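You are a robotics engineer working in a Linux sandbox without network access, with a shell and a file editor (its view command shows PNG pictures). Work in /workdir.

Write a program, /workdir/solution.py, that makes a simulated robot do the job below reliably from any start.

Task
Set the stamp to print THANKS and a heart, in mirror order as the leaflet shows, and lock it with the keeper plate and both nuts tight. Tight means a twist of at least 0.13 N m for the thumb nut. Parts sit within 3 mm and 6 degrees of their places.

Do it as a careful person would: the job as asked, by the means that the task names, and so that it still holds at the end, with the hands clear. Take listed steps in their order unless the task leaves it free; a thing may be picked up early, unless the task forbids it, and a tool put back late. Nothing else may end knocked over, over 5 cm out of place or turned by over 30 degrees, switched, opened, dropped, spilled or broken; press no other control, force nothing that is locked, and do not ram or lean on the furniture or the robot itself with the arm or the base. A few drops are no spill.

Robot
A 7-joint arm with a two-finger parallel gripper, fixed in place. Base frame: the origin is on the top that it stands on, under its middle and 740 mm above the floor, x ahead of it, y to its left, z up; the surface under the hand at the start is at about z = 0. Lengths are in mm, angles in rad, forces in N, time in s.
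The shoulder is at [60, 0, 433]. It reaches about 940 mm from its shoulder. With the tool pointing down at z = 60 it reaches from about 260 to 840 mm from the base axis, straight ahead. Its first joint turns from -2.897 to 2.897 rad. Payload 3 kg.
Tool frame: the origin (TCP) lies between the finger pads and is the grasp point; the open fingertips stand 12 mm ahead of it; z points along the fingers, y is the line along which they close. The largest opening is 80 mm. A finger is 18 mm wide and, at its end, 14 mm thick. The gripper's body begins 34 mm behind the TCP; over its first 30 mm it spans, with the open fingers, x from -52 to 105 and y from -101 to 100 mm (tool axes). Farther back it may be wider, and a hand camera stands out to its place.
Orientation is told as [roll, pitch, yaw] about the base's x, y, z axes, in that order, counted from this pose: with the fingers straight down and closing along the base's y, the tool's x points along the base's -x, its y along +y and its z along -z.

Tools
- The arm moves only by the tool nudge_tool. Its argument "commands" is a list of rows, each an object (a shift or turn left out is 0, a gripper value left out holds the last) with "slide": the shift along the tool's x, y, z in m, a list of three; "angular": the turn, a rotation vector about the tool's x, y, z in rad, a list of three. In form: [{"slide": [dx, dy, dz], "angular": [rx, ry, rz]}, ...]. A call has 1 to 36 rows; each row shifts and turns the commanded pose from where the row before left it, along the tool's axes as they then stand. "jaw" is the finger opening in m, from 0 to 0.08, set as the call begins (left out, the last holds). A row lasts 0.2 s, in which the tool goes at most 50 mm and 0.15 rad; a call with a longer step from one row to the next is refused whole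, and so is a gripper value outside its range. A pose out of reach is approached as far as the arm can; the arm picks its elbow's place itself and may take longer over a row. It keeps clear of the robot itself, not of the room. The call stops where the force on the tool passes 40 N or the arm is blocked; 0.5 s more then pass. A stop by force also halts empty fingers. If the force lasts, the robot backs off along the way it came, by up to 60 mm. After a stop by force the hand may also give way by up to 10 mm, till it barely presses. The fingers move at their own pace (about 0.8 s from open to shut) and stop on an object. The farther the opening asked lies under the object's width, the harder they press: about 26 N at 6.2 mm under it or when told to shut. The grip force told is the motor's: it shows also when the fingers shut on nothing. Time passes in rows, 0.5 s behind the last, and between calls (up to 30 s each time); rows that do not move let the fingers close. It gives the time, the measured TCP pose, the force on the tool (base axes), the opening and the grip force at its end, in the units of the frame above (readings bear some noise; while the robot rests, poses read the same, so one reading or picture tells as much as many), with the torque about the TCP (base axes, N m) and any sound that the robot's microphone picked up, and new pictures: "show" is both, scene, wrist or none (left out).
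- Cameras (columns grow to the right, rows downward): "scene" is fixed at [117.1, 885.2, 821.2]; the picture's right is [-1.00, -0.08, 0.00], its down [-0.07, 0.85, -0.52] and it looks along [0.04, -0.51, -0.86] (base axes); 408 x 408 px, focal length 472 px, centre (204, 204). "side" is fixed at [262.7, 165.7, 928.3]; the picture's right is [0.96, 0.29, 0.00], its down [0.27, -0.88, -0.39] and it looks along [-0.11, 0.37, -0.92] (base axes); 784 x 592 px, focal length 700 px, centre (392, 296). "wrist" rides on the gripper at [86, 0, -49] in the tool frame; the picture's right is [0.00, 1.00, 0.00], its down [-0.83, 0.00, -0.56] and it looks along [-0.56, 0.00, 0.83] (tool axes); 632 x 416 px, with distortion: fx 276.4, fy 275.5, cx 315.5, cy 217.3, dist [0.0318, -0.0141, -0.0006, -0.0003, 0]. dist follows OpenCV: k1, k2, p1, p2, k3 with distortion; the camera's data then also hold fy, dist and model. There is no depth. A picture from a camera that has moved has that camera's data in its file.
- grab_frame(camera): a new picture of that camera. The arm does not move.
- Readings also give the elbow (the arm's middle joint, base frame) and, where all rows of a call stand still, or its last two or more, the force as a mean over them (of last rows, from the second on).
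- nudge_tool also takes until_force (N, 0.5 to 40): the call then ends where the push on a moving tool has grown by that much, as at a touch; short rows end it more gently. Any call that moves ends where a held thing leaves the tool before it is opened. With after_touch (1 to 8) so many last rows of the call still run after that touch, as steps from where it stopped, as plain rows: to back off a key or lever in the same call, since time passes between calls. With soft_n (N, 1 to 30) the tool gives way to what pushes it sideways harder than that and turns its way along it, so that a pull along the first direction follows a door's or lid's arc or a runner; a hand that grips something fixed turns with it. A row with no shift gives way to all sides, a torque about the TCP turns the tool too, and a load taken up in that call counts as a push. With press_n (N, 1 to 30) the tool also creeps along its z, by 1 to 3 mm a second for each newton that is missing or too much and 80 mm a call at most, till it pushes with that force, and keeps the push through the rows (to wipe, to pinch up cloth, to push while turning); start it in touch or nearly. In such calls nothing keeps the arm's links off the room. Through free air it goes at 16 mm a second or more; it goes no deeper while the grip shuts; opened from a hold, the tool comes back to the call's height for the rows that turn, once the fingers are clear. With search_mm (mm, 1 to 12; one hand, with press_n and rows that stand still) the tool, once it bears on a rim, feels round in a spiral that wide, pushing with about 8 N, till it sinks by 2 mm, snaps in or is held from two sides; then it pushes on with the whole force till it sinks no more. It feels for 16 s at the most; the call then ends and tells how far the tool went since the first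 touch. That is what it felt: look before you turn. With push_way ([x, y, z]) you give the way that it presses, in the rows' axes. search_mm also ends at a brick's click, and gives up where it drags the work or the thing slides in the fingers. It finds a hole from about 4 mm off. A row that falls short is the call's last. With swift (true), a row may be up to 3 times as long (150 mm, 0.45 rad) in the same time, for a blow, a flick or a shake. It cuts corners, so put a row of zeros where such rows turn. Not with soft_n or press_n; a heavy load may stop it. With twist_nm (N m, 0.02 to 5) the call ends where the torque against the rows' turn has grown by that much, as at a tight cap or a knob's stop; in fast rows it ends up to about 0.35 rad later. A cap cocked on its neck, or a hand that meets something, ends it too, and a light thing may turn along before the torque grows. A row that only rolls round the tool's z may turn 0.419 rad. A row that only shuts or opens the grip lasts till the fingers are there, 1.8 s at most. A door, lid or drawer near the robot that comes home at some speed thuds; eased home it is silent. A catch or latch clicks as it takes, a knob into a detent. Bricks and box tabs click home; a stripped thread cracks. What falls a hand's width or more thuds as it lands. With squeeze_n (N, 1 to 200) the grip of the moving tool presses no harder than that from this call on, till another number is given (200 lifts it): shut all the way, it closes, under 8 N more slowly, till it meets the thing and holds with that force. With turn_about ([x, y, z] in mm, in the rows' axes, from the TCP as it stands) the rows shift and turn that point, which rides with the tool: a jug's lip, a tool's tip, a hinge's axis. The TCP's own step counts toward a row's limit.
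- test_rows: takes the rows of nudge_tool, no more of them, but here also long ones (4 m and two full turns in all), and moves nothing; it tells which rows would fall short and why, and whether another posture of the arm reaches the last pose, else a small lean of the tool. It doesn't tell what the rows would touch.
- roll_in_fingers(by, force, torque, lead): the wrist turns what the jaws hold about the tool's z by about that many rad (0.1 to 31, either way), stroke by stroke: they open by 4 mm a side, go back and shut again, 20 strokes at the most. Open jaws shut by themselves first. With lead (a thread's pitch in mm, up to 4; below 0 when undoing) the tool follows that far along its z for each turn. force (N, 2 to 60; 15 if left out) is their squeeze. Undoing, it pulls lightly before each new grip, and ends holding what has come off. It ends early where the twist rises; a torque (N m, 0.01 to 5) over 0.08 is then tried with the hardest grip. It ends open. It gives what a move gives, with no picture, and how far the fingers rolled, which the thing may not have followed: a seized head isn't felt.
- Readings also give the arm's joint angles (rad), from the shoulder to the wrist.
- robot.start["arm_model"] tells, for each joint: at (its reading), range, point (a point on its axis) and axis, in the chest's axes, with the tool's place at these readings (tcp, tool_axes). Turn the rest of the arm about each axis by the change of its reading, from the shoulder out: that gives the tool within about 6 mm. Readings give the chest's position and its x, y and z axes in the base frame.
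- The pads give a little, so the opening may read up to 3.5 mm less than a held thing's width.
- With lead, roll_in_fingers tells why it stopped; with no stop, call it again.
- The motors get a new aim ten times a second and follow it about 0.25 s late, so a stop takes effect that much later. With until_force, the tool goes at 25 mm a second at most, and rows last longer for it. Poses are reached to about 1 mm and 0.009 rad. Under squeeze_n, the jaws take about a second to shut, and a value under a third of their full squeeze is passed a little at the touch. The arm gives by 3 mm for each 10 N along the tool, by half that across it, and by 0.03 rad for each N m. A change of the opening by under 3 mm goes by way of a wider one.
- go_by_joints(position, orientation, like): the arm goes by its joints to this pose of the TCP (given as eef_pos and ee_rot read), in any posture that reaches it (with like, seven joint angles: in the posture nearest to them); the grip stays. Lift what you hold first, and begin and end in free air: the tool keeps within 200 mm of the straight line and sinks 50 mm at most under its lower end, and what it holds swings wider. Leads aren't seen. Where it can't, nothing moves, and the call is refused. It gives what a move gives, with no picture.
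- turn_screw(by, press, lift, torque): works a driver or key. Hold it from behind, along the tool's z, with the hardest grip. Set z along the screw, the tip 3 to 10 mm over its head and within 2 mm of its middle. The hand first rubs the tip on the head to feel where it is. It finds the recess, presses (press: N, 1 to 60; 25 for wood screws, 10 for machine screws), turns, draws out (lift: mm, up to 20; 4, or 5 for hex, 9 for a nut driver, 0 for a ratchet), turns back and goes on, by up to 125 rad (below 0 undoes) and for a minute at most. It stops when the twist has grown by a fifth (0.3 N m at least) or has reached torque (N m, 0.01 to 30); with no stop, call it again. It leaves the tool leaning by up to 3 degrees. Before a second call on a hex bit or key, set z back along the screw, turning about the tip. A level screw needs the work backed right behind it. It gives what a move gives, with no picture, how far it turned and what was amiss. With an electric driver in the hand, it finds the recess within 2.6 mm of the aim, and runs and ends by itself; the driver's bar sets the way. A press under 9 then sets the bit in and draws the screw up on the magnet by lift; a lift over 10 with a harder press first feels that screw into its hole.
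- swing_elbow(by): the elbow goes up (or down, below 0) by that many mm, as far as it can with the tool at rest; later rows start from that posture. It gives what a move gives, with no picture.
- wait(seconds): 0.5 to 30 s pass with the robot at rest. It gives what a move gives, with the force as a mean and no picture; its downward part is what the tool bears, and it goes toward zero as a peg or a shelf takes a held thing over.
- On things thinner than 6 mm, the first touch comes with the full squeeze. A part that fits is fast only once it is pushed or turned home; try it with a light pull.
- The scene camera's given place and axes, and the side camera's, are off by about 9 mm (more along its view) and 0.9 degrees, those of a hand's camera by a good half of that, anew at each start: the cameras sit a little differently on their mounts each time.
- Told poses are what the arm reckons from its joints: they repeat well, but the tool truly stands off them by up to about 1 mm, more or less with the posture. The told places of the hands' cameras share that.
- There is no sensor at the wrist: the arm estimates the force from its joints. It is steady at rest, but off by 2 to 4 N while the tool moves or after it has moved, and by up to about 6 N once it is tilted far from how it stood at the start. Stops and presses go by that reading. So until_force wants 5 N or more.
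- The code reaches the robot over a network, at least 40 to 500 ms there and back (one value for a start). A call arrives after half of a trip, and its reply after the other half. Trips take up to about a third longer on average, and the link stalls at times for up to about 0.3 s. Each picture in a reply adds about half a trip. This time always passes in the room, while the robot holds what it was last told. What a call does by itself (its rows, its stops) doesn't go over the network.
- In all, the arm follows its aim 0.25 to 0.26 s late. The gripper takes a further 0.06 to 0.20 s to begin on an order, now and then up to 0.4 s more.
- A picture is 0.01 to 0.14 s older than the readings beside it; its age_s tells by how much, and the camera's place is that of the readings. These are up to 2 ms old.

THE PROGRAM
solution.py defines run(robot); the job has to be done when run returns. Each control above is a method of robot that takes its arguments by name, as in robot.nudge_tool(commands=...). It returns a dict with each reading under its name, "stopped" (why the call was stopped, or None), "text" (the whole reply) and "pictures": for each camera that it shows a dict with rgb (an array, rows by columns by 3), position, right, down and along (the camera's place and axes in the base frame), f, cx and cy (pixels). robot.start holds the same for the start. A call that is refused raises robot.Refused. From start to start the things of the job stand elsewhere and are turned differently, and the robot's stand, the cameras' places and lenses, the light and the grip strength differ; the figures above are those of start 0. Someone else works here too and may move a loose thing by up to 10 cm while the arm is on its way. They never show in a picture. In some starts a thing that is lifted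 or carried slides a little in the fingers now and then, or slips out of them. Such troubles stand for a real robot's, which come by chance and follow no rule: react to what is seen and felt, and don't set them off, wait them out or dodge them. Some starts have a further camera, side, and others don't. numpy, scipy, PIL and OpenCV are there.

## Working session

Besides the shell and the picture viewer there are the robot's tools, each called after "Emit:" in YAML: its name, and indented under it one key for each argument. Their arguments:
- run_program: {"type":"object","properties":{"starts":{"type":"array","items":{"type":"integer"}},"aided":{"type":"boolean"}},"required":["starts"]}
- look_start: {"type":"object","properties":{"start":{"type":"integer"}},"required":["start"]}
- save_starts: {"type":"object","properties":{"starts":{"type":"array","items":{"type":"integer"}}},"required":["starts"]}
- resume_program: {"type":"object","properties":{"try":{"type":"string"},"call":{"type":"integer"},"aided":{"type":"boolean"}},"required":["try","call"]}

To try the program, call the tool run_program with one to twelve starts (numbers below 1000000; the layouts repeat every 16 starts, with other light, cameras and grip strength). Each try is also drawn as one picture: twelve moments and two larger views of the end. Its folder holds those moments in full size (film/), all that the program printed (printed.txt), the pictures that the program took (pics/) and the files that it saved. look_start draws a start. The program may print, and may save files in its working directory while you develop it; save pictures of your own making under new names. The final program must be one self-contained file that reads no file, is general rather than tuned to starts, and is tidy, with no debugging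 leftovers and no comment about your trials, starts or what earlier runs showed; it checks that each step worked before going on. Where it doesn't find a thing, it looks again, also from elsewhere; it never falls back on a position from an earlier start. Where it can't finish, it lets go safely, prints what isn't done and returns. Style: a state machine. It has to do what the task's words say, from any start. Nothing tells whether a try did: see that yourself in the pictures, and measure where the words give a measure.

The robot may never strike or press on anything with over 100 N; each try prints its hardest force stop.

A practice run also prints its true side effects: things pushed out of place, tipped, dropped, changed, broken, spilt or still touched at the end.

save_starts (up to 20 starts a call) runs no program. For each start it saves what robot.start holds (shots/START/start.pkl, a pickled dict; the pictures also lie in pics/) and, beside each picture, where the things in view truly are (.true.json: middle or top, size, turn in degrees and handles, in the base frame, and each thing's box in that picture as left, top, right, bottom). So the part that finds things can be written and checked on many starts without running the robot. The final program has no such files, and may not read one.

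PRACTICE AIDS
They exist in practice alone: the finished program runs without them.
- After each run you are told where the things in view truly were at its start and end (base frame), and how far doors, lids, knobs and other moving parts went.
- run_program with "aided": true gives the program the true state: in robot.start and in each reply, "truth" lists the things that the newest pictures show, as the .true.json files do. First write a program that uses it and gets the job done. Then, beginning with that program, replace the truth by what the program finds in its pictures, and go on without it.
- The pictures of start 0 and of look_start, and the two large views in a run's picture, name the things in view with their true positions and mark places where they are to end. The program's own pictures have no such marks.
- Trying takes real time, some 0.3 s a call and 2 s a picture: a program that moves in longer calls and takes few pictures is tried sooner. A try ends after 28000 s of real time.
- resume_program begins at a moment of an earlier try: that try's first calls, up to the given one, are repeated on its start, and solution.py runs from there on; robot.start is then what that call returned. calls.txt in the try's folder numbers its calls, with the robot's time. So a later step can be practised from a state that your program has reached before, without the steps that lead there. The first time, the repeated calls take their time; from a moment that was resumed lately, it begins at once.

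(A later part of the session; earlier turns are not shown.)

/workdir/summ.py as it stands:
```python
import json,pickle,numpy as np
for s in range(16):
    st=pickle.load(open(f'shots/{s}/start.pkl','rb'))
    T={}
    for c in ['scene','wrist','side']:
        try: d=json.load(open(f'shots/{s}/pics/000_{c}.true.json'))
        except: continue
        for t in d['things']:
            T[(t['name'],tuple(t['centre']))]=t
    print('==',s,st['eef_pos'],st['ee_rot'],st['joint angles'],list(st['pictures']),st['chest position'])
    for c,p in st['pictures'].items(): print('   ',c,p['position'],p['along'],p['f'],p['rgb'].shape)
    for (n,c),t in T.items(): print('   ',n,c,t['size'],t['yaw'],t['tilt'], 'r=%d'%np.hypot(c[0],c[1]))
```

View /workdir/pics/all_side.png

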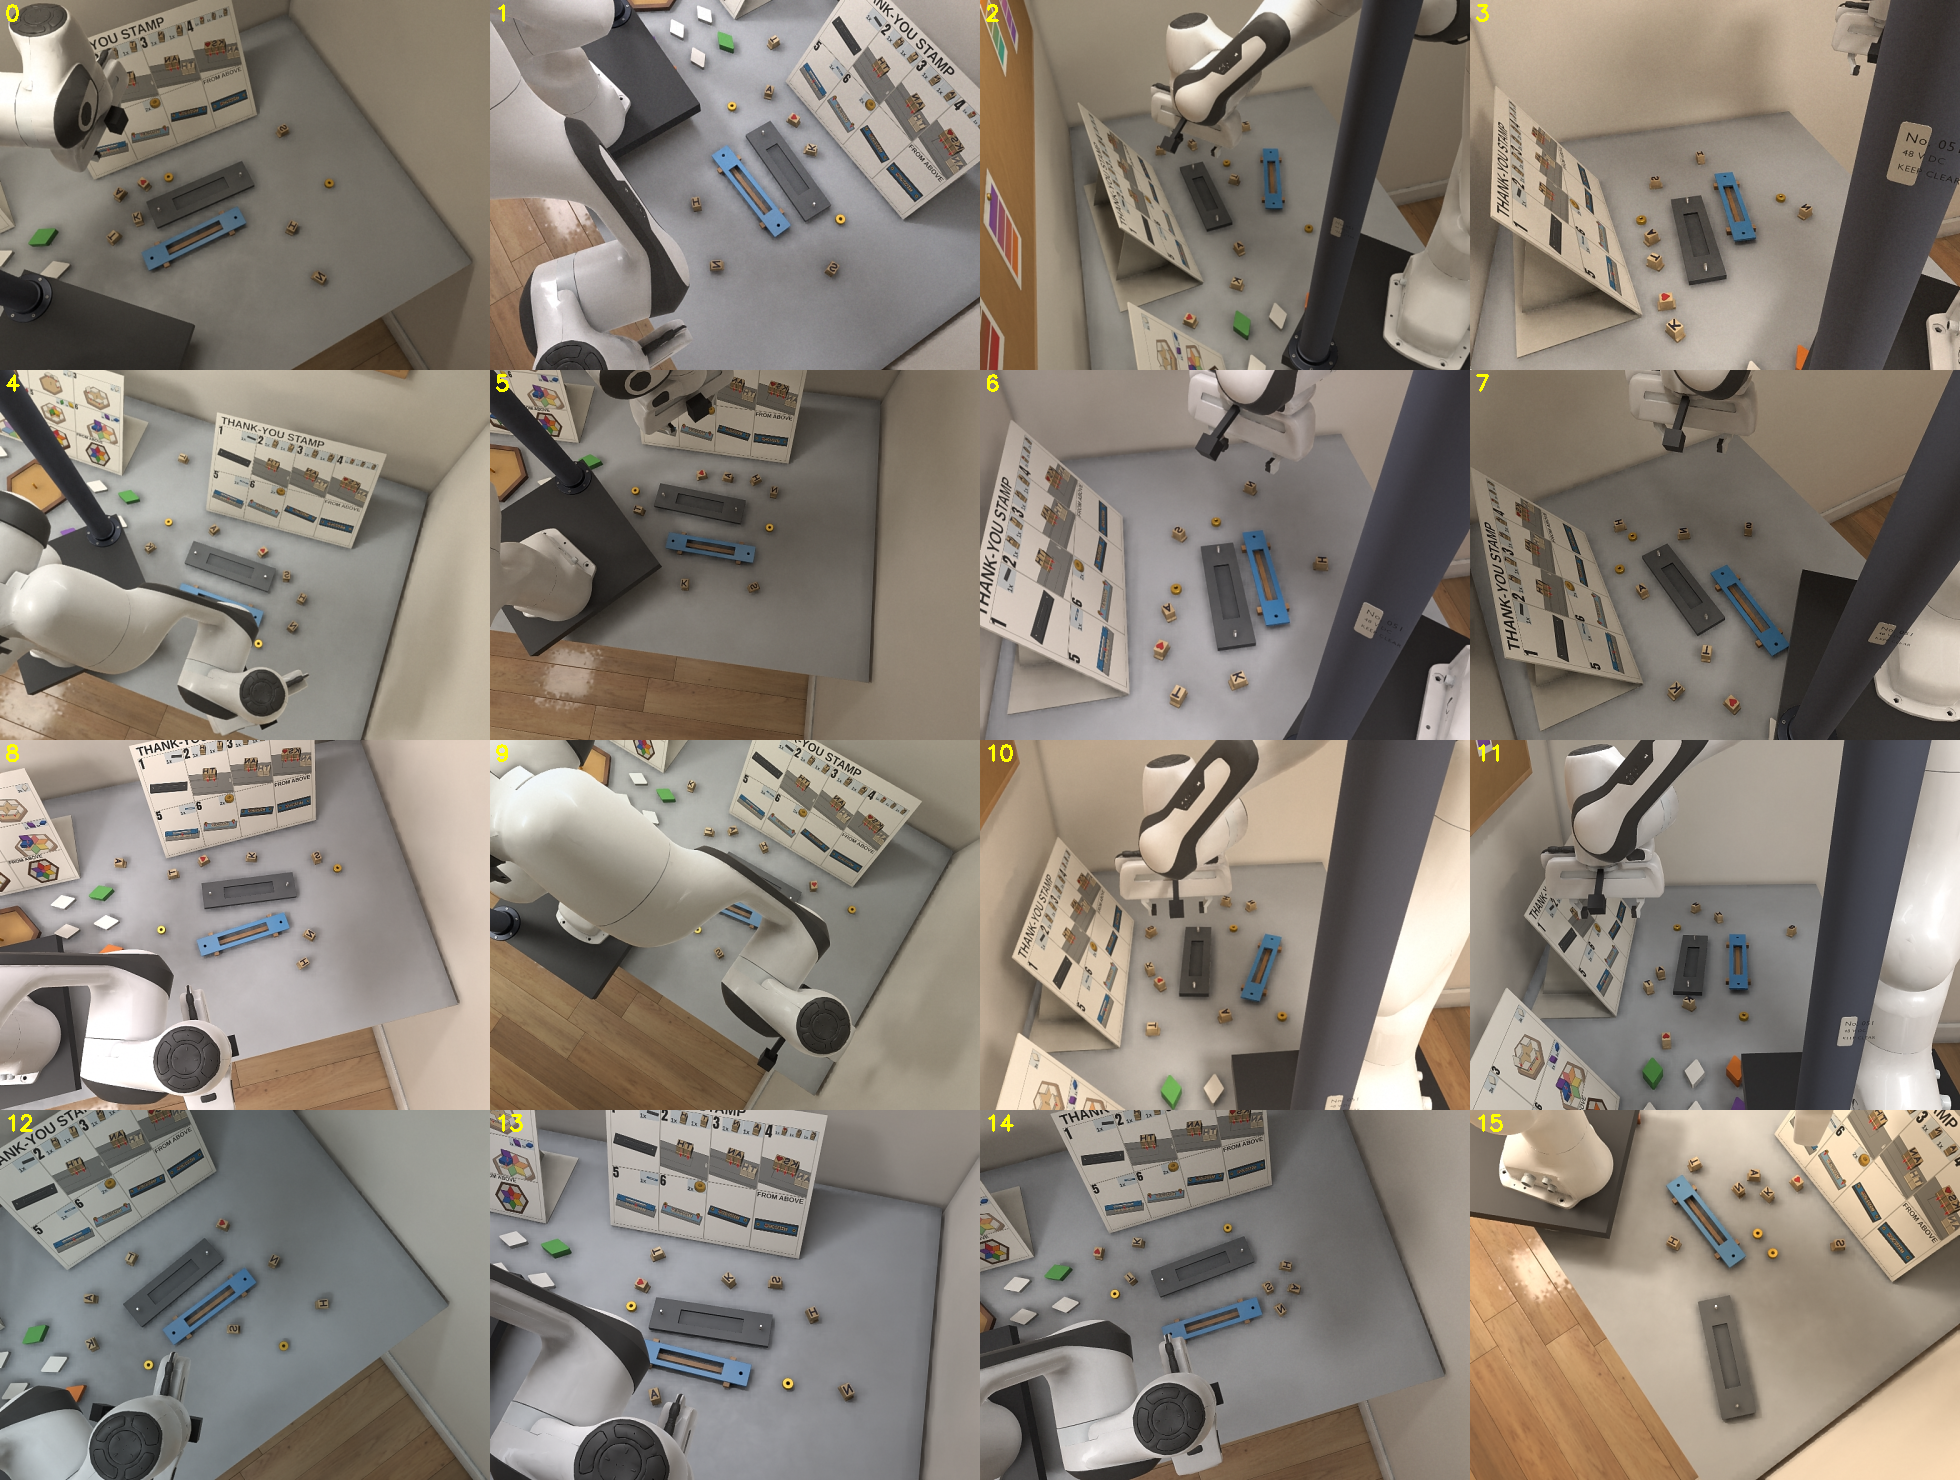

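View /workdir/pics/all_scene.png

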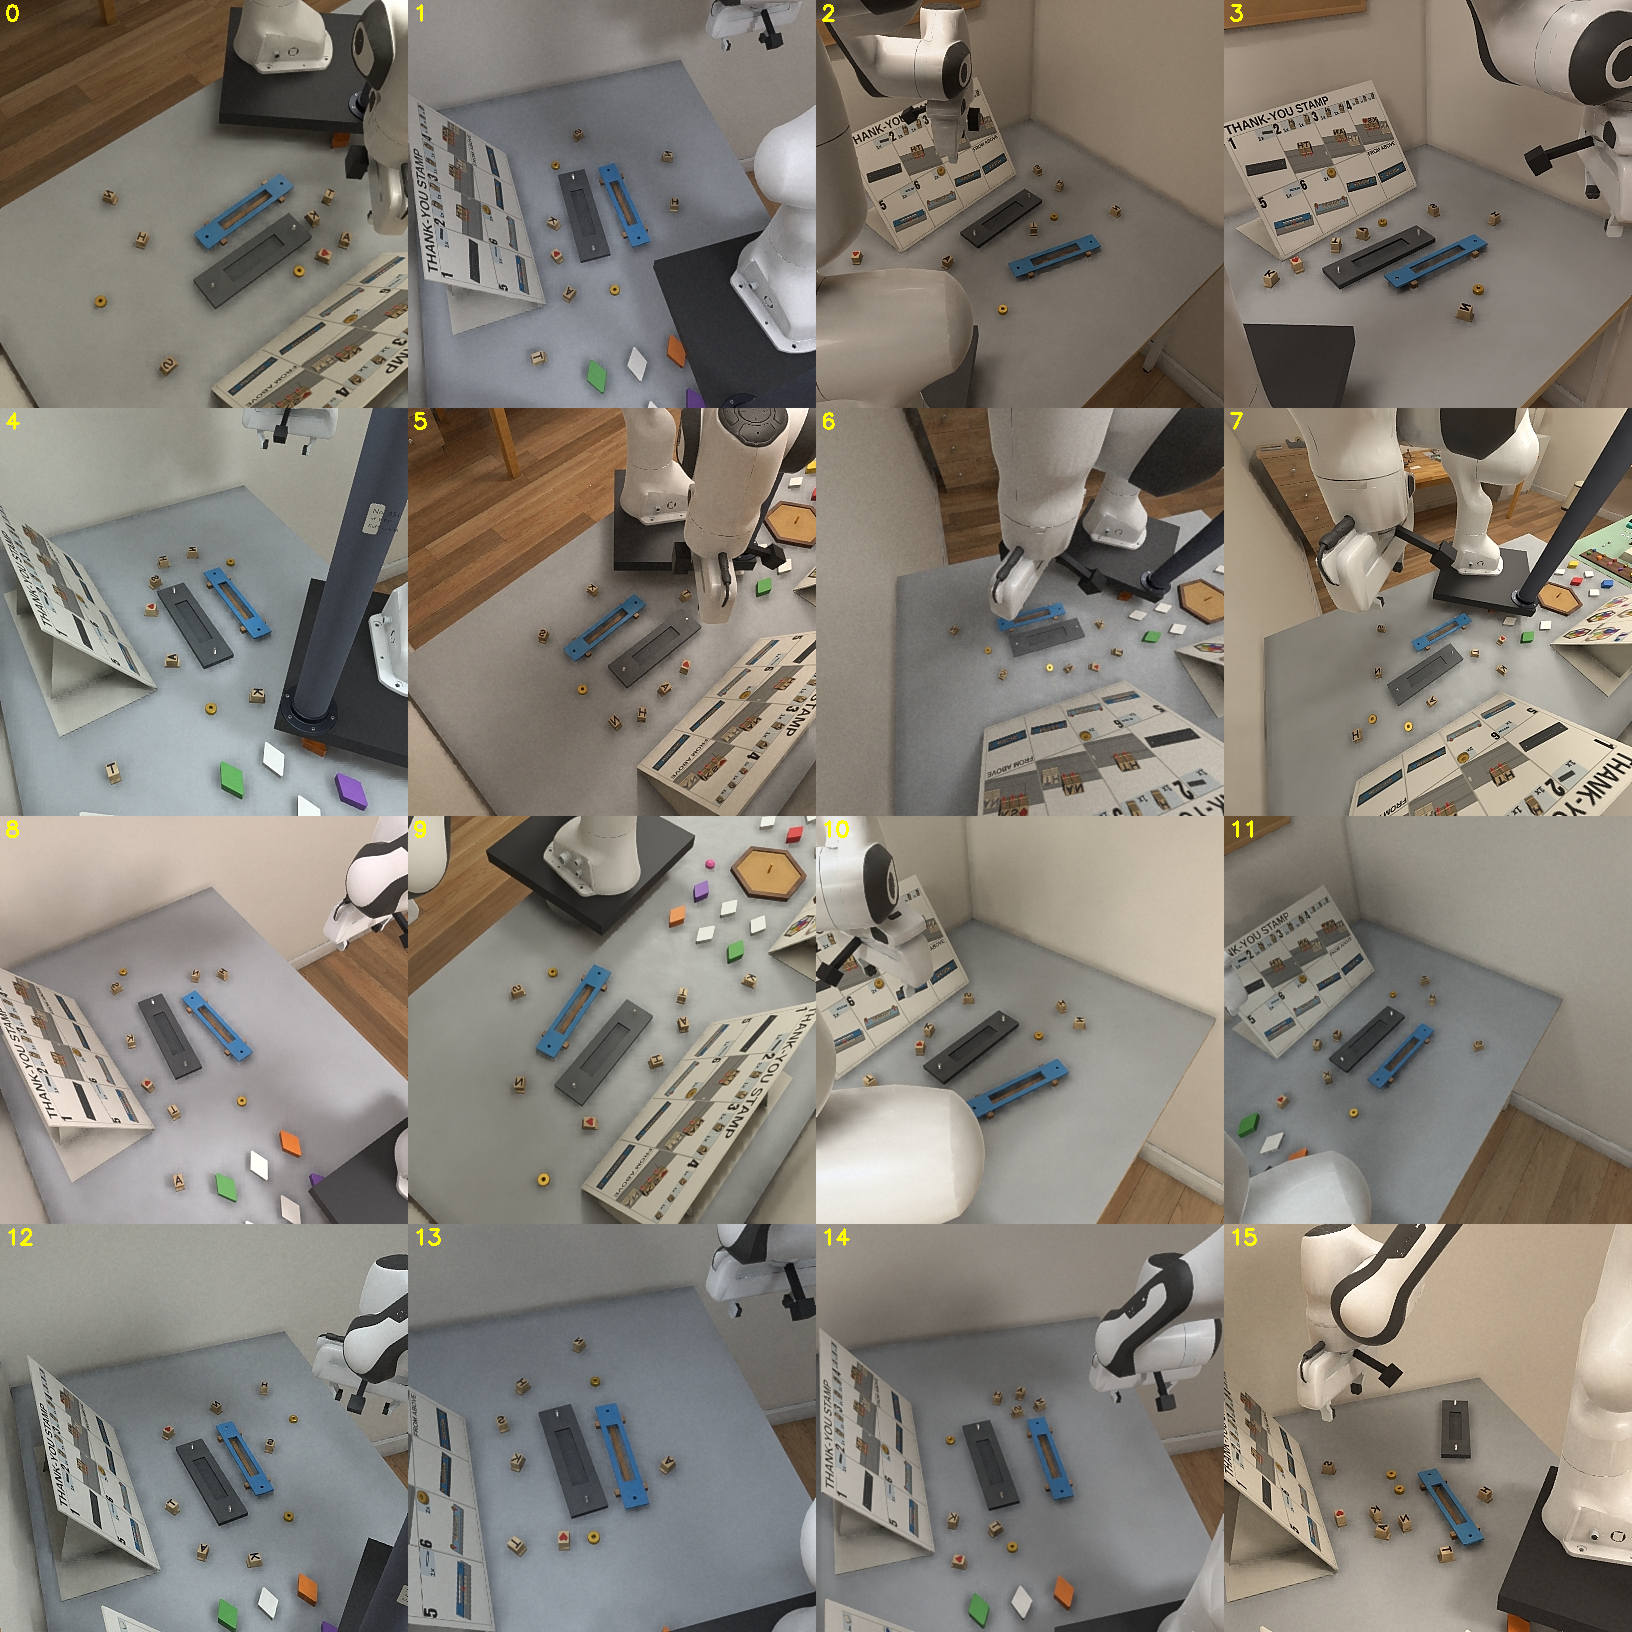

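```bash
cd /workdir; python3 summ.py | sed -n '231,400p' | cut -c1-170
```

```text
    tall diamond tile (-21.0, 218.0, 11.0) [62.0, 39.0, 21.0] 53.0 0 r=219
== 13 [551.4, -95.8, 263.7] [0.0, 0.0, 0.0] [-0.548, 0.14, 0.351, 2.391, -0.082, 0.621, -0.133] ['scene', 'wrist', 'side'] [0.2, -0.1, 433.1]
    scene [ 13.2 296.1 791.3] [ 0.5753 -0.1412 -0.8057] 483.0 (408, 408, 3)
    wrist [464.9 -95.6 313.6] [ 5.605e-01 -1.000e-04 -8.281e-01] 276.4 (416, 632, 3)
    side [ 649.2 -120.3  946.9] [-0.1048  0.431  -0.8963] 813.3 (592, 784, 3)
    stamp frame (506.0, 245.0, 14.0) [240.0, 68.0, 28.0] 5.0 0 r=562
    letter t block (355.0, 368.0, 13.0) [18.0, 30.0, 25.0] 129.0 0 r=511
    letter h block (700.0, 309.0, 13.0) [18.0, 30.0, 25.0] -146.0 0 r=765
    letter a block (444.0, 75.0, 13.0) [18.0, 30.0, 25.0] 31.0 0 r=450
    letter n block (791.0, 169.0, 13.0) [18.0, 30.0, 25.0] 40.0 0 r=808
    letter k block (518.0, 344.0, 13.0) [18.0, 30.0, 25.0] -123.0 0 r=621
    letter s block (614.0, 361.0, 13.0) [18.0, 30.0, 25.0] 98.0 0 r=712
    heart block (347.0, 289.0, 13.0) [18.0, 30.0, 25.0] 78.0 0 r=451
    keeper plate (490.0, 154.0, 15.0) [232.0, 44.0, 5.0] 0.0 0 r=513
    thumb nut (340.0, 240.0, 6.0) [22.0, 22.0, 11.0] -133.0 0 r=416
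    thumb nut (681.0, 158.0, 6.0) [22.0, 22.0, 11.0] -42.0 0 r=699
    plate rest (490.0, 154.0, 6.0) [168.0, 60.0, 12.0] 0.0 0 r=513
== 14 [488.3, -31.8, 253.0] [0.0, 0.0, -0.002] [0.925, -0.03, -1.007, 2.63, -0.051, 0.527, -0.037] ['scene', 'wrist', 'side'] [0.1, 0.1, 433.2]
    scene [-194.2  357.1 1004.5] [ 0.6436 -0.1485 -0.7508] 560.5 (408, 408, 3)
    wrist [402.8 -32.2 302.6] [ 0.5623 -0.001  -0.827 ] 276.4 (416, 632, 3)
    side [555.7  -8.2 956. ] [ 0.0526  0.1795 -0.9823] 650.3 (592, 784, 3)
    stamp frame (574.0, 249.0, 14.0) [240.0, 68.0, 28.0] 5.0 0 r=625
    letter t block (402.0, 267.0, 13.0) [18.0, 30.0, 25.0] -155.0 0 r=482
    letter h block (765.0, 193.0, 13.0) [18.0, 30.0, 25.0] 61.0 0 r=788
    letter a block (768.0, 135.0, 13.0) [18.0, 30.0, 25.0] -125.0 0 r=779
    letter n block (720.0, 97.0, 13.0) [18.0, 30.0, 25.0] -161.0 0 r=726
    letter k block (440.0, 348.0, 13.0) [18.0, 30.0, 25.0] -114.0 0 r=560
    letter s block (708.0, 155.0, 13.0) [18.0, 30.0, 25.0] -167.0 0 r=724
    heart block (344.0, 350.0, 13.0) [18.0, 30.0, 25.0] 156.0 0 r=490
    keeper plate (560.0, 116.0, 15.0) [232.0, 44.0, 5.0] 2.0 0 r=571
    thumb nut (357.0, 242.0, 6.0) [22.0, 22.0, 11.0] -169.0 0 r=431
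    thumb nut (659.0, 325.0, 6.0) [22.0, 22.0, 11.0] -122.0 0 r=734
    plate rest (560.0, 116.0, 6.0) [168.0, 60.0, 12.0] 2.0 0 r=571
    tall diamond tile (240.0, 169.0, 11.0) [62.0, 39.0, 21.0] 2.0 0 r=293
    low diamond tile (240.0, 249.0, 7.0) [62.0, 39.0, 13.0] -7.0 0 r=345
== 15 [479.1, 77.7, 287.0] [0.0, 0.0, 0.0] [0.14, -0.115, 0.045, 2.628, 0.009, 0.627, 0.178] ['scene', 'wrist', 'side'] [0.2, -0.1, 433.1]
    scene [ 20.2 763.5 774.7] [ 0.3375 -0.7661 -0.5469] 560.5 (408, 408, 3)
    wrist [394.8  78.6 333.5] [ 5.632e-01 -6.000e-04 -8.263e-01] 276.4 (416, 632, 3)
    side [ 411.2 -414.8  954.7] [-0.0363  0.2327 -0.9719] 757.1 (592, 784, 3)
    stamp frame (415.0, -314.0, 14.0) [240.0, 68.0, 28.0] 111.0 0 r=520
    letter t block (278.0, 91.0, 13.0) [18.0, 30.0, 25.0] 127.0 0 r=292
    letter h block (266.0, -97.0, 13.0) [18.0, 30.0, 25.0] 71.0 0 r=283
    letter a block (412.0, 86.0, 13.0) [18.0, 30.0, 25.0] -84.0 0 r=420
    letter n block (383.0, 47.0, 13.0) [18.0, 30.0, 25.0] 48.0 0 r=385
    letter k block (447.0, 47.0, 13.0) [18.0, 30.0, 25.0] -125.0 0 r=449
    letter s block (612.0, -44.0, 13.0) [18.0, 30.0, 25.0] -76.0 0 r=613
    heart block (507.0, 85.0, 13.0) [18.0, 30.0, 25.0] 46.0 0 r=514
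    keeper plate (324.0, -37.0, 15.0) [232.0, 44.0, 5.0] -44.0 0 r=326
    thumb nut (477.0, -84.0, 6.0) [22.0, 22.0, 11.0] -114.0 0 r=484
    thumb nut (439.0, -45.0, 6.0) [22.0, 22.0, 11.0] -65.0 0 r=441
    leaflet (656.0, 115.0, 133.0) [420.0, 193.0, 265.0] -46.0 0 r=666
    plate rest (324.0, -37.0, 6.0) [168.0, 60.0, 12.0] -44.0 0 r=326
```

```bash
cd /workdir; python3 -c "
import cv2,numpy as np
im=cv2.imread('shots/13/pics/000_side.png')
cv2.imwrite('pics/a.png',cv2.resize(im[0:480,150:600],None,fx=3,fy=3,interpolation=cv2.INTER_CUBIC))
"; cat shots/13/pics/000_wrist.true.json | head -c 600
```

```text
{"time_s": 0.0, "things": [{"name": "stamp frame", "centre": [506.0, 245.0, 14.0], "size": [240.0, 68.0, 28.0], "yaw": 5.0, "tilt": 0, "foot_top_z": [0.0, 28.0], "box": [575, 27, 650, 187]}, {"name": "letter t block", "centre": [355.0, 368.0, 13.0], "size": [18.0, 30.0, 25.0], "yaw": 129.0, "tilt": 0, "foot_top_z": [0.0, 25.0]}, {"name": "letter h block", "centre": [700.0, 309.0, 13.0], "size": [18.0, 30.0, 25.0], "yaw": -146.0, "tilt": 0, "foot_top_z": [0.0, 25.0], "box": [599, 219, 637, 245]}, {"name": "letter a block", "centre": [444.0, 75.0, 13.0], "size": [18.0, 30.0, 25.0], "yaw": 31.0, 
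```

View /workdir/pics/a.png

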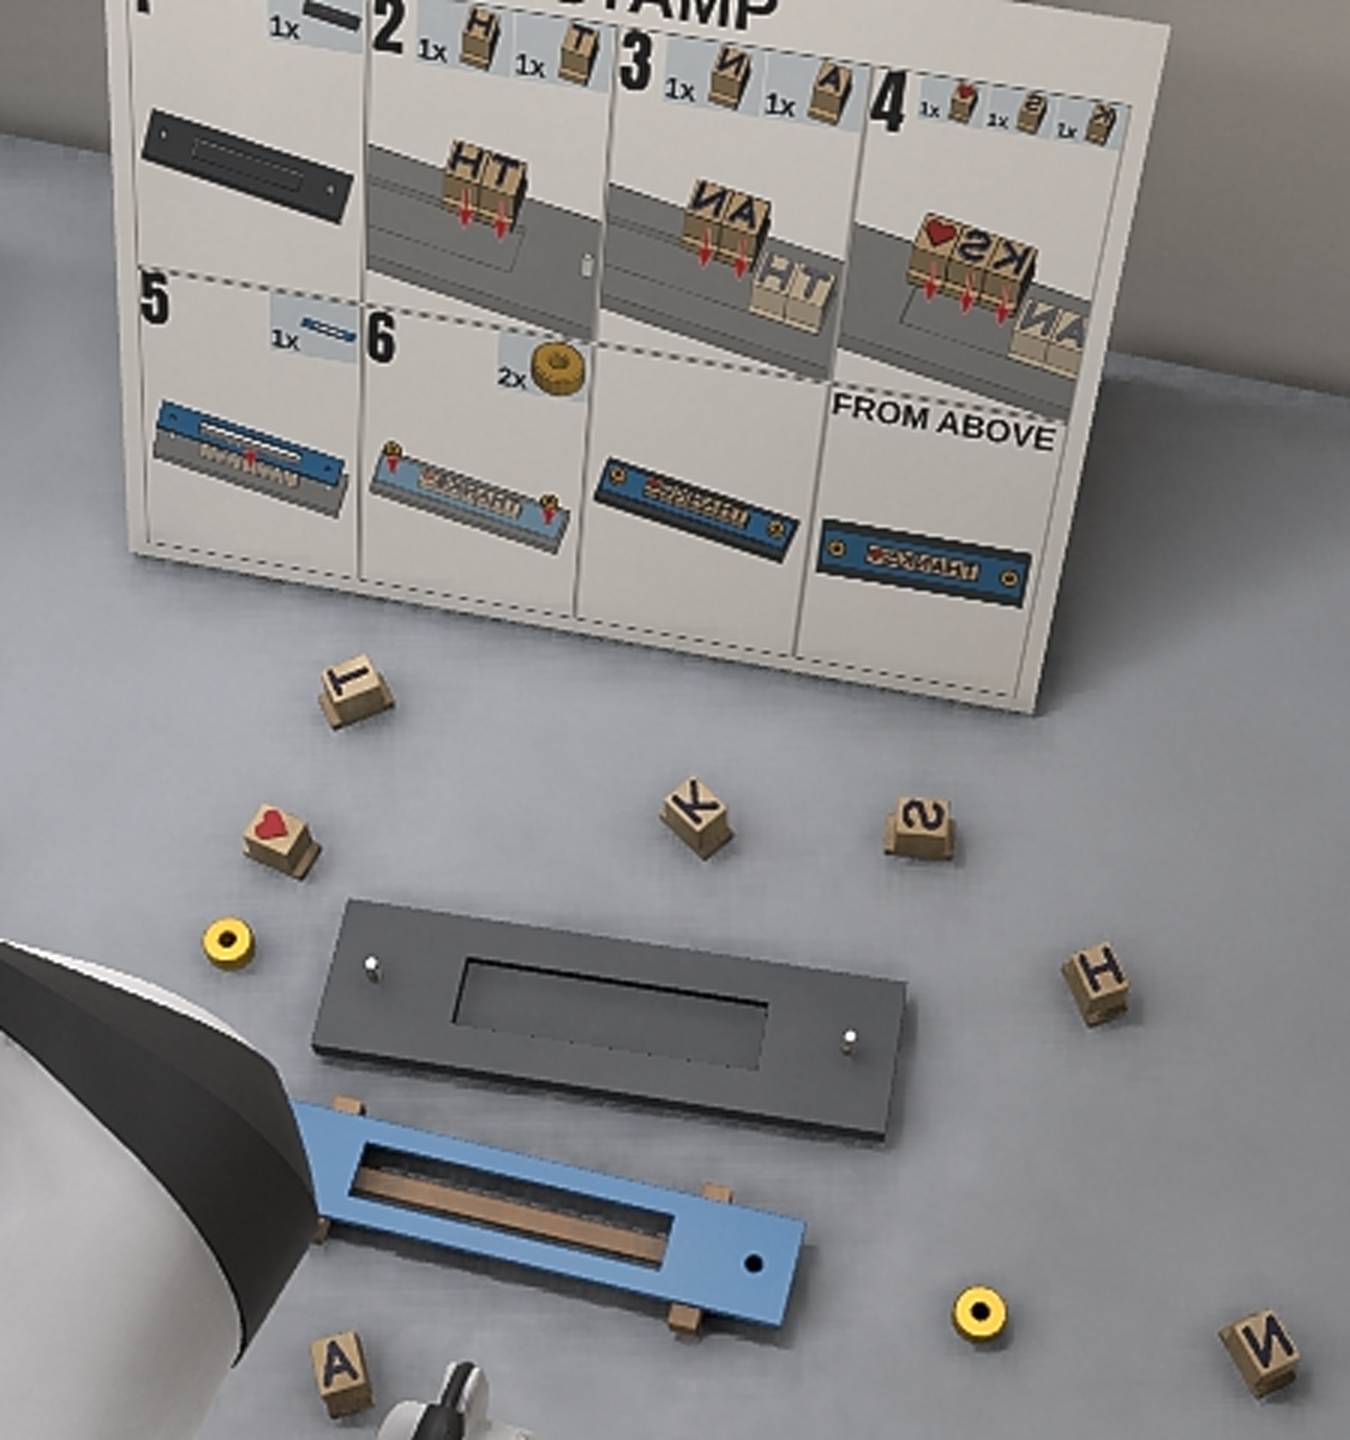

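Emit:
look_start:
  start: 13

```text
clock: 0.0
eef_pos: [551.4, -95.8, 263.7]
ee_rot: [0.0, 0.0, 0.0]
ft_force: [0.0, 0.0, 0.0]
wrist_torque: [0.0, 0.0, 0.0]
grip_width: 80.2
grip_force: 0.1
joint angles: [-0.548, 0.14, 0.351, 2.391, -0.082, 0.621, -0.133]
elbow: [177.8, -39.1, 734.9]
chest position: [0.2, -0.1, 433.1]
chest axes: [[1.0, -0.0004, 0.0], [0.0004, 1.0, 0.0], [0.0, 0.0, 1.0]]
pictures: runs/002_start13/pics/000_scene.png, runs/002_start13/pics/000_wrist.png, runs/002_start13/pics/000_side.png
```

View /workdir/runs/002_start13/pics/000_side.png

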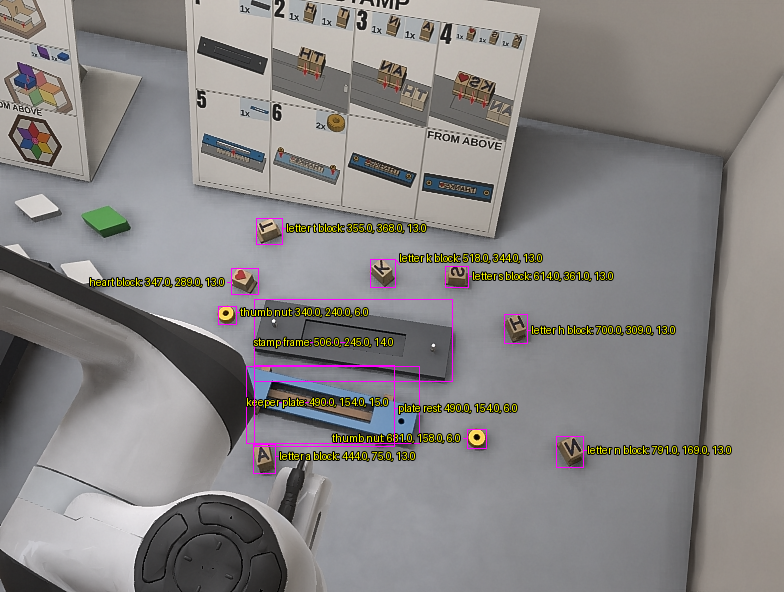

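```bash
cd /workdir; ls -R runs; cat > solution.py <<'E'
import numpy as np, pickle, json
from scipy.spatial.transform import Rotation as Rot
R0=np.diag([-1.,1.,-1.])
def Rof(rpy): return Rot.from_euler('xyz',rpy).as_matrix()@R0
class A:
    def __init__(s,robot):
        s.r=robot; s.st=robot.start
        s.p=np.array(s.st['eef_pos'],float); s.R=Rof(s.st['ee_rot'])
    def go(s,p,R,**kw):
        p=np.array(p,float)
        s.p=np.array(s.st['eef_pos'],float); s.R=Rof(s.st['ee_rot'])
        rv=Rot.from_matrix(s.R.T@R).as_rotvec()
        n=int(max(1,np.ceil(np.linalg.norm(p-s.p)/45),np.ceil(np.linalg.norm(rv)/0.14)))
        rows=[];Rc=s.R.copy()
        for i in range(n):
            rows.append({'slide':list(Rc.T@(p-s.p)/n/1000),'angular':list(rv/n)})
            Rc=Rc@Rot.from_rotvec(rv/n).as_matrix()
        s.st=s.r.nudge_tool(commands=rows,**kw)
        print('want',p.round(1),Rot.from_matrix(R@R0.T).as_euler('xyz').round(3));print(s.st['text'])
        return s.st
def yawR(a,pitch=0): return Rot.from_euler('z',a).as_matrix()@Rot.from_euler('y',pitch).as_matrix()@R0
def run(robot):
    a=A(robot)
    print(robot.start.keys()); print(dir(robot))
    T={t['name']:t for t in robot.start['truth']} if isinstance(robot.start['truth'],list) else robot.start['truth']
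    print(T)
    f=np.array(T['stamp frame']['centre']); k=np.array(T['keeper plate']['centre'])
    y=np.radians(T['stamp frame']['yaw'])
    a.go([500,150,250],yawR(0),show='wrist')
    a.go([500,150,250],yawR(np.pi/2),show='wrist')
    a.go([470,280,230],yawR(np.pi/2,-0.3),show='wrist')
    a.go([570,280,230],yawR(np.pi/2,-0.3),show='wrist')
    a.go([f[0],f[1],150],yawR(np.pi/2+y),show='wrist')
    a.go([f[0],f[1],80],yawR(np.pi/2+y),show='wrist')
    a.go([f[0],f[1],50],yawR(np.pi/2+y),show='wrist')
    a.go([f[0],f[1],80],yawR(y),show='wrist')
    a.go([f[0]+90,f[1]+8,45],yawR(y),show='wrist')
    a.go([k[0],k[1],80],yawR(0),show='wrist')
    a.go([k[0],k[1],80],yawR(np.pi/2),show='wrist')
    a.go([444,75,80],yawR(np.radians(31)),show='wrist')
    a.go([444,75,45],yawR(np.radians(31)),show='wrist')
    a.go([444,75,45],yawR(np.radians(121)),show='wrist')
    a.go([681,158,80],yawR(0),show='wrist')
    a.go([681,158,30],yawR(0),show='wrist')
    a.go([681,158,100],yawR(0),jaw=0.0,show='wrist')
E
```

```text
runs:
002_start13

runs/002_start13:
pics

runs/002_start13/pics:
000_scene.json
000_scene.png
000_side.json
000_side.png
000_wrist.json
000_wrist.png
```

Emit:
run_program:
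  starts: [13]
  aided: true

```text
start 13: the program ran to its end; ended at 34 s after 17 calls; force stops 0; side effects: none; picture: runs/003_start13/film.png
truly, at the start (base frame, mm): stamp frame middle [506.0, 245.0, 14.0], turned 5.0 degrees; letter t block middle [355.0, 368.0, 13.0], turned 129.0 degrees; letter h block middle [700.0, 309.0, 13.0], turned -146.0 degrees; letter a block middle [444.0, 75.0, 13.0], turned 31.0 degrees; letter n block middle [791.0, 169.0, 13.0], turned 40.0 degrees; letter k block middle [518.0, 344.0, 13.0], turned -123.0 degrees; letter s block middle [614.0, 361.0, 13.0], turned 98.0 degrees; heart block middle [347.0, 289.0, 13.0], turned 78.0 degrees; keeper plate middle [490.0, 154.0, 15.0], turned 0.0 degrees; thumb nut middle [340.0, 240.0, 6.0], turned -133.0 degrees; thumb nut middle [681.0, 158.0, 6.0], turned -42.0 degrees; plate rest middle [490.0, 154.0, 6.0], turned 0.0 degrees
truly, at the end (base frame, mm): stamp frame middle [506.0, 245.0, 14.0], turned 5.0 degrees; letter t block middle [355.0, 368.0, 13.0], turned 129.0 degrees; letter h block middle [700.0, 309.0, 13.0], turned -146.0 degrees; letter a block middle [444.0, 75.0, 13.0], turned 31.0 degrees; letter n block middle [791.0, 169.0, 13.0], turned 40.0 degrees; letter k block middle [518.0, 344.0, 13.0], turned -123.0 degrees; letter s block middle [614.0, 361.0, 13.0], turned 98.0 degrees; heart block middle [347.0, 289.0, 13.0], turned 78.0 degrees; keeper plate middle [490.0, 154.0, 15.0], turned 0.0 degrees; thumb nut middle [340.0, 240.0, 6.0], turned -133.0 degrees; thumb nut middle [681.0, 158.0, 6.0], turned -42.0 degrees; plate rest middle [490.0, 154.0, 6.0], turned 0.0 degrees; leaflet middle [436.0, 521.0, 133.0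], turned 2.0 degrees
96, -0.002, 2.648, -0.178, -0.002, -0.206]
elbow: [280.1, 34.0, 672.1]
joints allow a turn about the tool's z of: [3.316, -4.189]
chest position: [0.2, -0.1, 433.1]
chest axes: [[1.0, 0.0, 0.0], [0.0, 1.0, 0.0], [0.0, 0.0, 1.0]]
want [444.  75.  45.] [0.    0.    0.541]
clock: 24.5
eef_pos: [443.9, 74.1, 45.6]
ee_rot: [0.0, 0.004, 0.543]
ft_force: [-0.1, -0.8, 0.4]
wrist_torque: [0.08, -0.08, 0.16]
grip_width: 80.2
grip_force: 0.0
joint angles: [0.18, 0.621, -0.026, 2.594, -0.18, -0.073, -0.204]
elbow: [306.9, 43.0, 641.9]
joints allow a turn about the tool's z of: [3.491, -4.363]
chest position: [0.2, -0.1, 433.1]
chest axes: [[1.0, 0.0, 0.0], [0.0, 1.0, 0.0], [0.0, 0.0, 1.0]]
want [444.  75.  45.] [0.    0.    2.112]
clock: 27.7
eef_pos: [444.3, 75.9, 44.9]
ee_rot: [-0.002, 0.0, 2.114]
ft_force: [0.8, -0.1, 0.5]
wrist_torque: [0.14, 0.02, 0.06]
grip_width: 80.2
grip_force: 0.2
joint angles: [0.047, 0.641, -0.031, 2.513, -0.925, -0.023, -1.166]
elbow: [314.8, 9.9, 637.0]
joints allow a turn about the tool's z of: [5.061, -2.793]
chest position: [0.2, -0.1, 433.1]
chest axes: [[1.0, 0.0, 0.0], [0.0, 1.0, 0.0], [0.0, 0.0, 1.0]]
want [681. 158.  80.] [0. 0. 0.]
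clock: 31.7
eef_pos: [680.6, 157.5, 80.4]
ee_rot: [-0.003, 0.002, -0.005]
ft_force: [-1.1, -0.2, -0.5]
wrist_torque: [0.18, -0.22, 0.05]
grip_width: 80.2
grip_force: 0.0
joint angles: [0.262, 0.846, -0.012, 1.778, 0.014, 0.518, 0.246]
elbow: [342.0, 74.1, 580.8]
joints allow a turn about the tool's z of: [2.269, -4.538]
chest position: [0.2, -0.1, 433.1]
chest axes: [[1.0, 0.0, 0.0], [0.0, 1.0, 0.0], [0.0, 0.0, 1.0]]
want [681. 158.  30.] [0. 0. 0.]
clock: 33.1
eef_pos: [681.2, 158.1, 29.6]
ee_rot: [0.005, 0.0, 0.0]
ft_force: [-0.7, -0.6, 0.4]
wrist_torque: [0.09, -0.16, 0.13]
grip_width: 80.2
grip_force: 0.1
joint angles: [0.253, 0.972, -0.003, 1.707, 0.017, 0.463, 0.236]
elbow: [358.1, 77.0, 542.9]
joints allow a turn about the tool's z of: [2.269, -4.538]
chest position: [0.2, -0.1, 433.1]
chest axes: [[1.0, 0.0, 0.0], [0.0, 1.0, 0.0], [0.0, 0.0, 1.0]]
want [681. 158. 100.] [0. 0. 0.]
clock: 34.2
eef_pos: [680.5, 157.3, 100.2]
ee_rot: [0.002, 0.0, 0.0]
ft_force: [-0.5, -0.9, 0.1]
wrist_torque: [0.16, -0.13, 0.05]
grip_width: 0.0
grip_force: 4.7
joint angles: [0.257, 0.799, -0.009, 1.803, 0.014, 0.539, 0.239]
elbow: [335.1, 70.9, 593.8]
joints allow a turn about the tool's z of: [2.269, -4.538]
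chest position: [0.2, -0.1, 433.1]
chest axes: [[1.0, 0.0, -0.0001], [0.0, 1.0, 0.0], [0.0001, 0.0, 1.0]]
```

```bash
cd /workdir; ls -R runs/003_start13 | head -80; head -c 2500 runs/003_start13/printed.txt; cat runs/003_start13/calls.txt | cut -c1-200 | head -5; python3 -c "
import cv2,numpy as np,glob
fs=sorted(glob.glob('runs/003_start13/pics/*wrist.png'))
print(fs)
ims=[cv2.imread(f) for f in fs]
for i,im in enumerate(ims): cv2.putText(im,fs[i][-13:-10],(5,20),0,0.7,(0,255,255),2)
while len(ims)%3: ims.append(ims[0]*0)
M=np.vstack([np.hstack(ims[i*3:i*3+3]) for i in range(len(ims)//3)])
cv2.imwrite('pics/a.png',M[:416*3]); cv2.imwrite('pics/b.png',M[416*3:])
"
```

```text
runs/003_start13:
calls.txt
film
film.png
pics
printed.txt
solution.py

runs/003_start13/film:
00_0s.png
01_7s.png
02_7s.png
03_12s.png
04_12s.png
05_18s.png
06_18s.png
07_24s.png
08_24s.png
09_32s.png
10_32s.png
11_34s.png

runs/003_start13/pics:
000_scene.json
000_scene.png
000_side.json
000_side.png
000_wrist.json
000_wrist.png
001_wrist.json
001_wrist.png
002_wrist.json
002_wrist.png
003_wrist.json
003_wrist.png
005_wrist.json
005_wrist.png
006_wrist.json
006_wrist.png
007_wrist.json
007_wrist.png
008_wrist.json
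008_wrist.png
010_wrist.json
010_wrist.png
011_wrist.json
011_wrist.png
012_wrist.json
012_wrist.png
014_wrist.json
014_wrist.png
015_wrist.json
015_wrist.png
017_wrist.json
017_wrist.png
018_wrist.json
018_wrist.png
019_wrist.json
019_wrist.png
021_wrist.json
021_wrist.png
022_wrist.json
022_wrist.png
dict_keys(['stopped', 'text', 'clock', 'eef_pos', 'ee_rot', 'ft_force', 'wrist_torque', 'grip_width', 'grip_force', 'joint angles', 'elbow', 'chest position', 'chest axes', 'truth', 'pictures', 'arm_model'])
['Refused', '__class__', '__delattr__', '__dict__', '__dir__', '__doc__', '__eq__', '__firstlineno__', '__format__', '__ge__', '__getattr__', '__getattribute__', '__getstate__', '__gt__', '__hash__', '__init__', '__init_subclass__', '__le__', '__lt__', '__module__', '__ne__', '__new__', '__reduce__', '__reduce_ex__', '__repr__', '__setattr__', '__sizeof__', '__static_attributes__', '__str__', '__subclasshook__', '__weakref__', '_answer', '_n', 'start']
{'stamp frame': {'name': 'stamp frame', 'centre': [506.0, 245.0, 14.0], 'size': [240.0, 68.0, 28.0], 'yaw': 5.0, 'tilt': 0, 'foot_top_z': [0.0, 28.0]}, 'letter t block': {'name': 'letter t block', 'centre': [355.0, 368.0, 13.0], 'size': [18.0, 30.0, 25.0], 'yaw': 129.0, 'tilt': 0, 'foot_top_z': [0.0, 25.0]}, 'letter h block': {'name': 'letter h block', 'centre': [700.0, 309.0, 13.0], 'size': [18.0, 30.0, 25.0], 'yaw': -146.0, 'tilt': 0, 'foot_top_z': [0.0, 25.0]}, 'letter a block': {'name': 'letter a block', 'centre': [444.0, 75.0, 13.0], 'size': [18.0, 30.0, 25.0], 'yaw': 31.0, 'tilt': 0, 'foot_top_z': [0.0, 25.0]}, 'letter n block': {'name': 'letter n block', 'centre': [791.0, 169.0, 13.0], 'size': [18.0, 30.0, 25.0], 'yaw': 40.0, 'tilt': 0, 'foot_top_z': [0.0, 25.0]}, 'letter k block': {'name': 'letter k block', 'centre':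 [518.0, 344.0, 13.0], 'size': [18.0, 30.0, 25.0], 'yaw': -123.0, 'tilt': 0, 'foot_top_z': [0.0, 25.0]}, 'letter s block': {'name': 'letter s block', 'centre': [614.0, 361.0, 13.0], 'size': [18.0, 30.0, 25.0], 'yaw': 98.0, 'tilt': 0, 'foot_top_z': [0.0, 25.0]}, 'heart block': {'name': 'heart block', 'centre': [347.0, 289.0, 13.0], 'size': [18.0, 30.0, 25.0], 'yaw': 78.0, 'tilt': 0, 'foot_top_z': [0.0, 25.0]}, 'keeper plate': {'name': 'keeper plate', 'centre': [490.0, 154.0, 15.0], 'size': [232.0, 44.0, 5.0], 'yaw': 0.0, 'tilt': 0, 'foot_top_z': [12.0, 17.0]}, 'thumb nut': {'name': 'thumb nut', 'centre': [681.0, 158.0, 6.0], 'size': [22.0, 22.0, 11.0], 'yaw': -42.0, 'tilt': 0, 'foot_top_z': [0.0, 11.0]}, 'plate rest': {'name': 'plate rest', 'centre': [490.0, 154.0, 6.0], 'size': [168.0, 60.0, 12.0], 'yaw': 0.0, 'tilt': 0, 'foot_top_z': [0.0, 12.0]}}
want [500. 150. 250.] [0. 0. 0.]
clock: 1.8
eef_pos: [499.8, 150.8, 249.6]
ee_rot: [-0.003, 0.0, -0.001]
ft_force: [0.5, -2.3, 1.3]
wrist_1 1.8 s nudge_tool
2 5.0 s nudge_tool
3 6.7 s nudge_tool
4 8.1 s nudge_tool
5 9.6 s nudge_tool
['runs/003_start13/pics/000_wrist.png', 'runs/003_start13/pics/001_wrist.png', 'runs/003_start13/pics/002_wrist.png', 'runs/003_start13/pics/003_wrist.png', 'runs/003_start13/pics/005_wrist.png', 'runs/003_start13/pics/006_wrist.png', 'runs/003_start13/pics/007_wrist.png', 'runs/003_start13/pics/008_wrist.png', 'runs/003_start13/pics/010_wrist.png', 'runs/003_start13/pics/011_wrist.png', 'runs/003_start13/pics/012_wrist.png', 'runs/003_start13/pics/014_wrist.png', 'runs/003_start13/pics/015_wrist.png', 'runs/003_start13/pics/017_wrist.png', 'runs/003_start13/pics/018_wrist.png', 'runs/003_start13/pics/019_wrist.png', 'runs/003_start13/pics/021_wrist.png', 'runs/003_start13/pics/022_wrist.png']
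```

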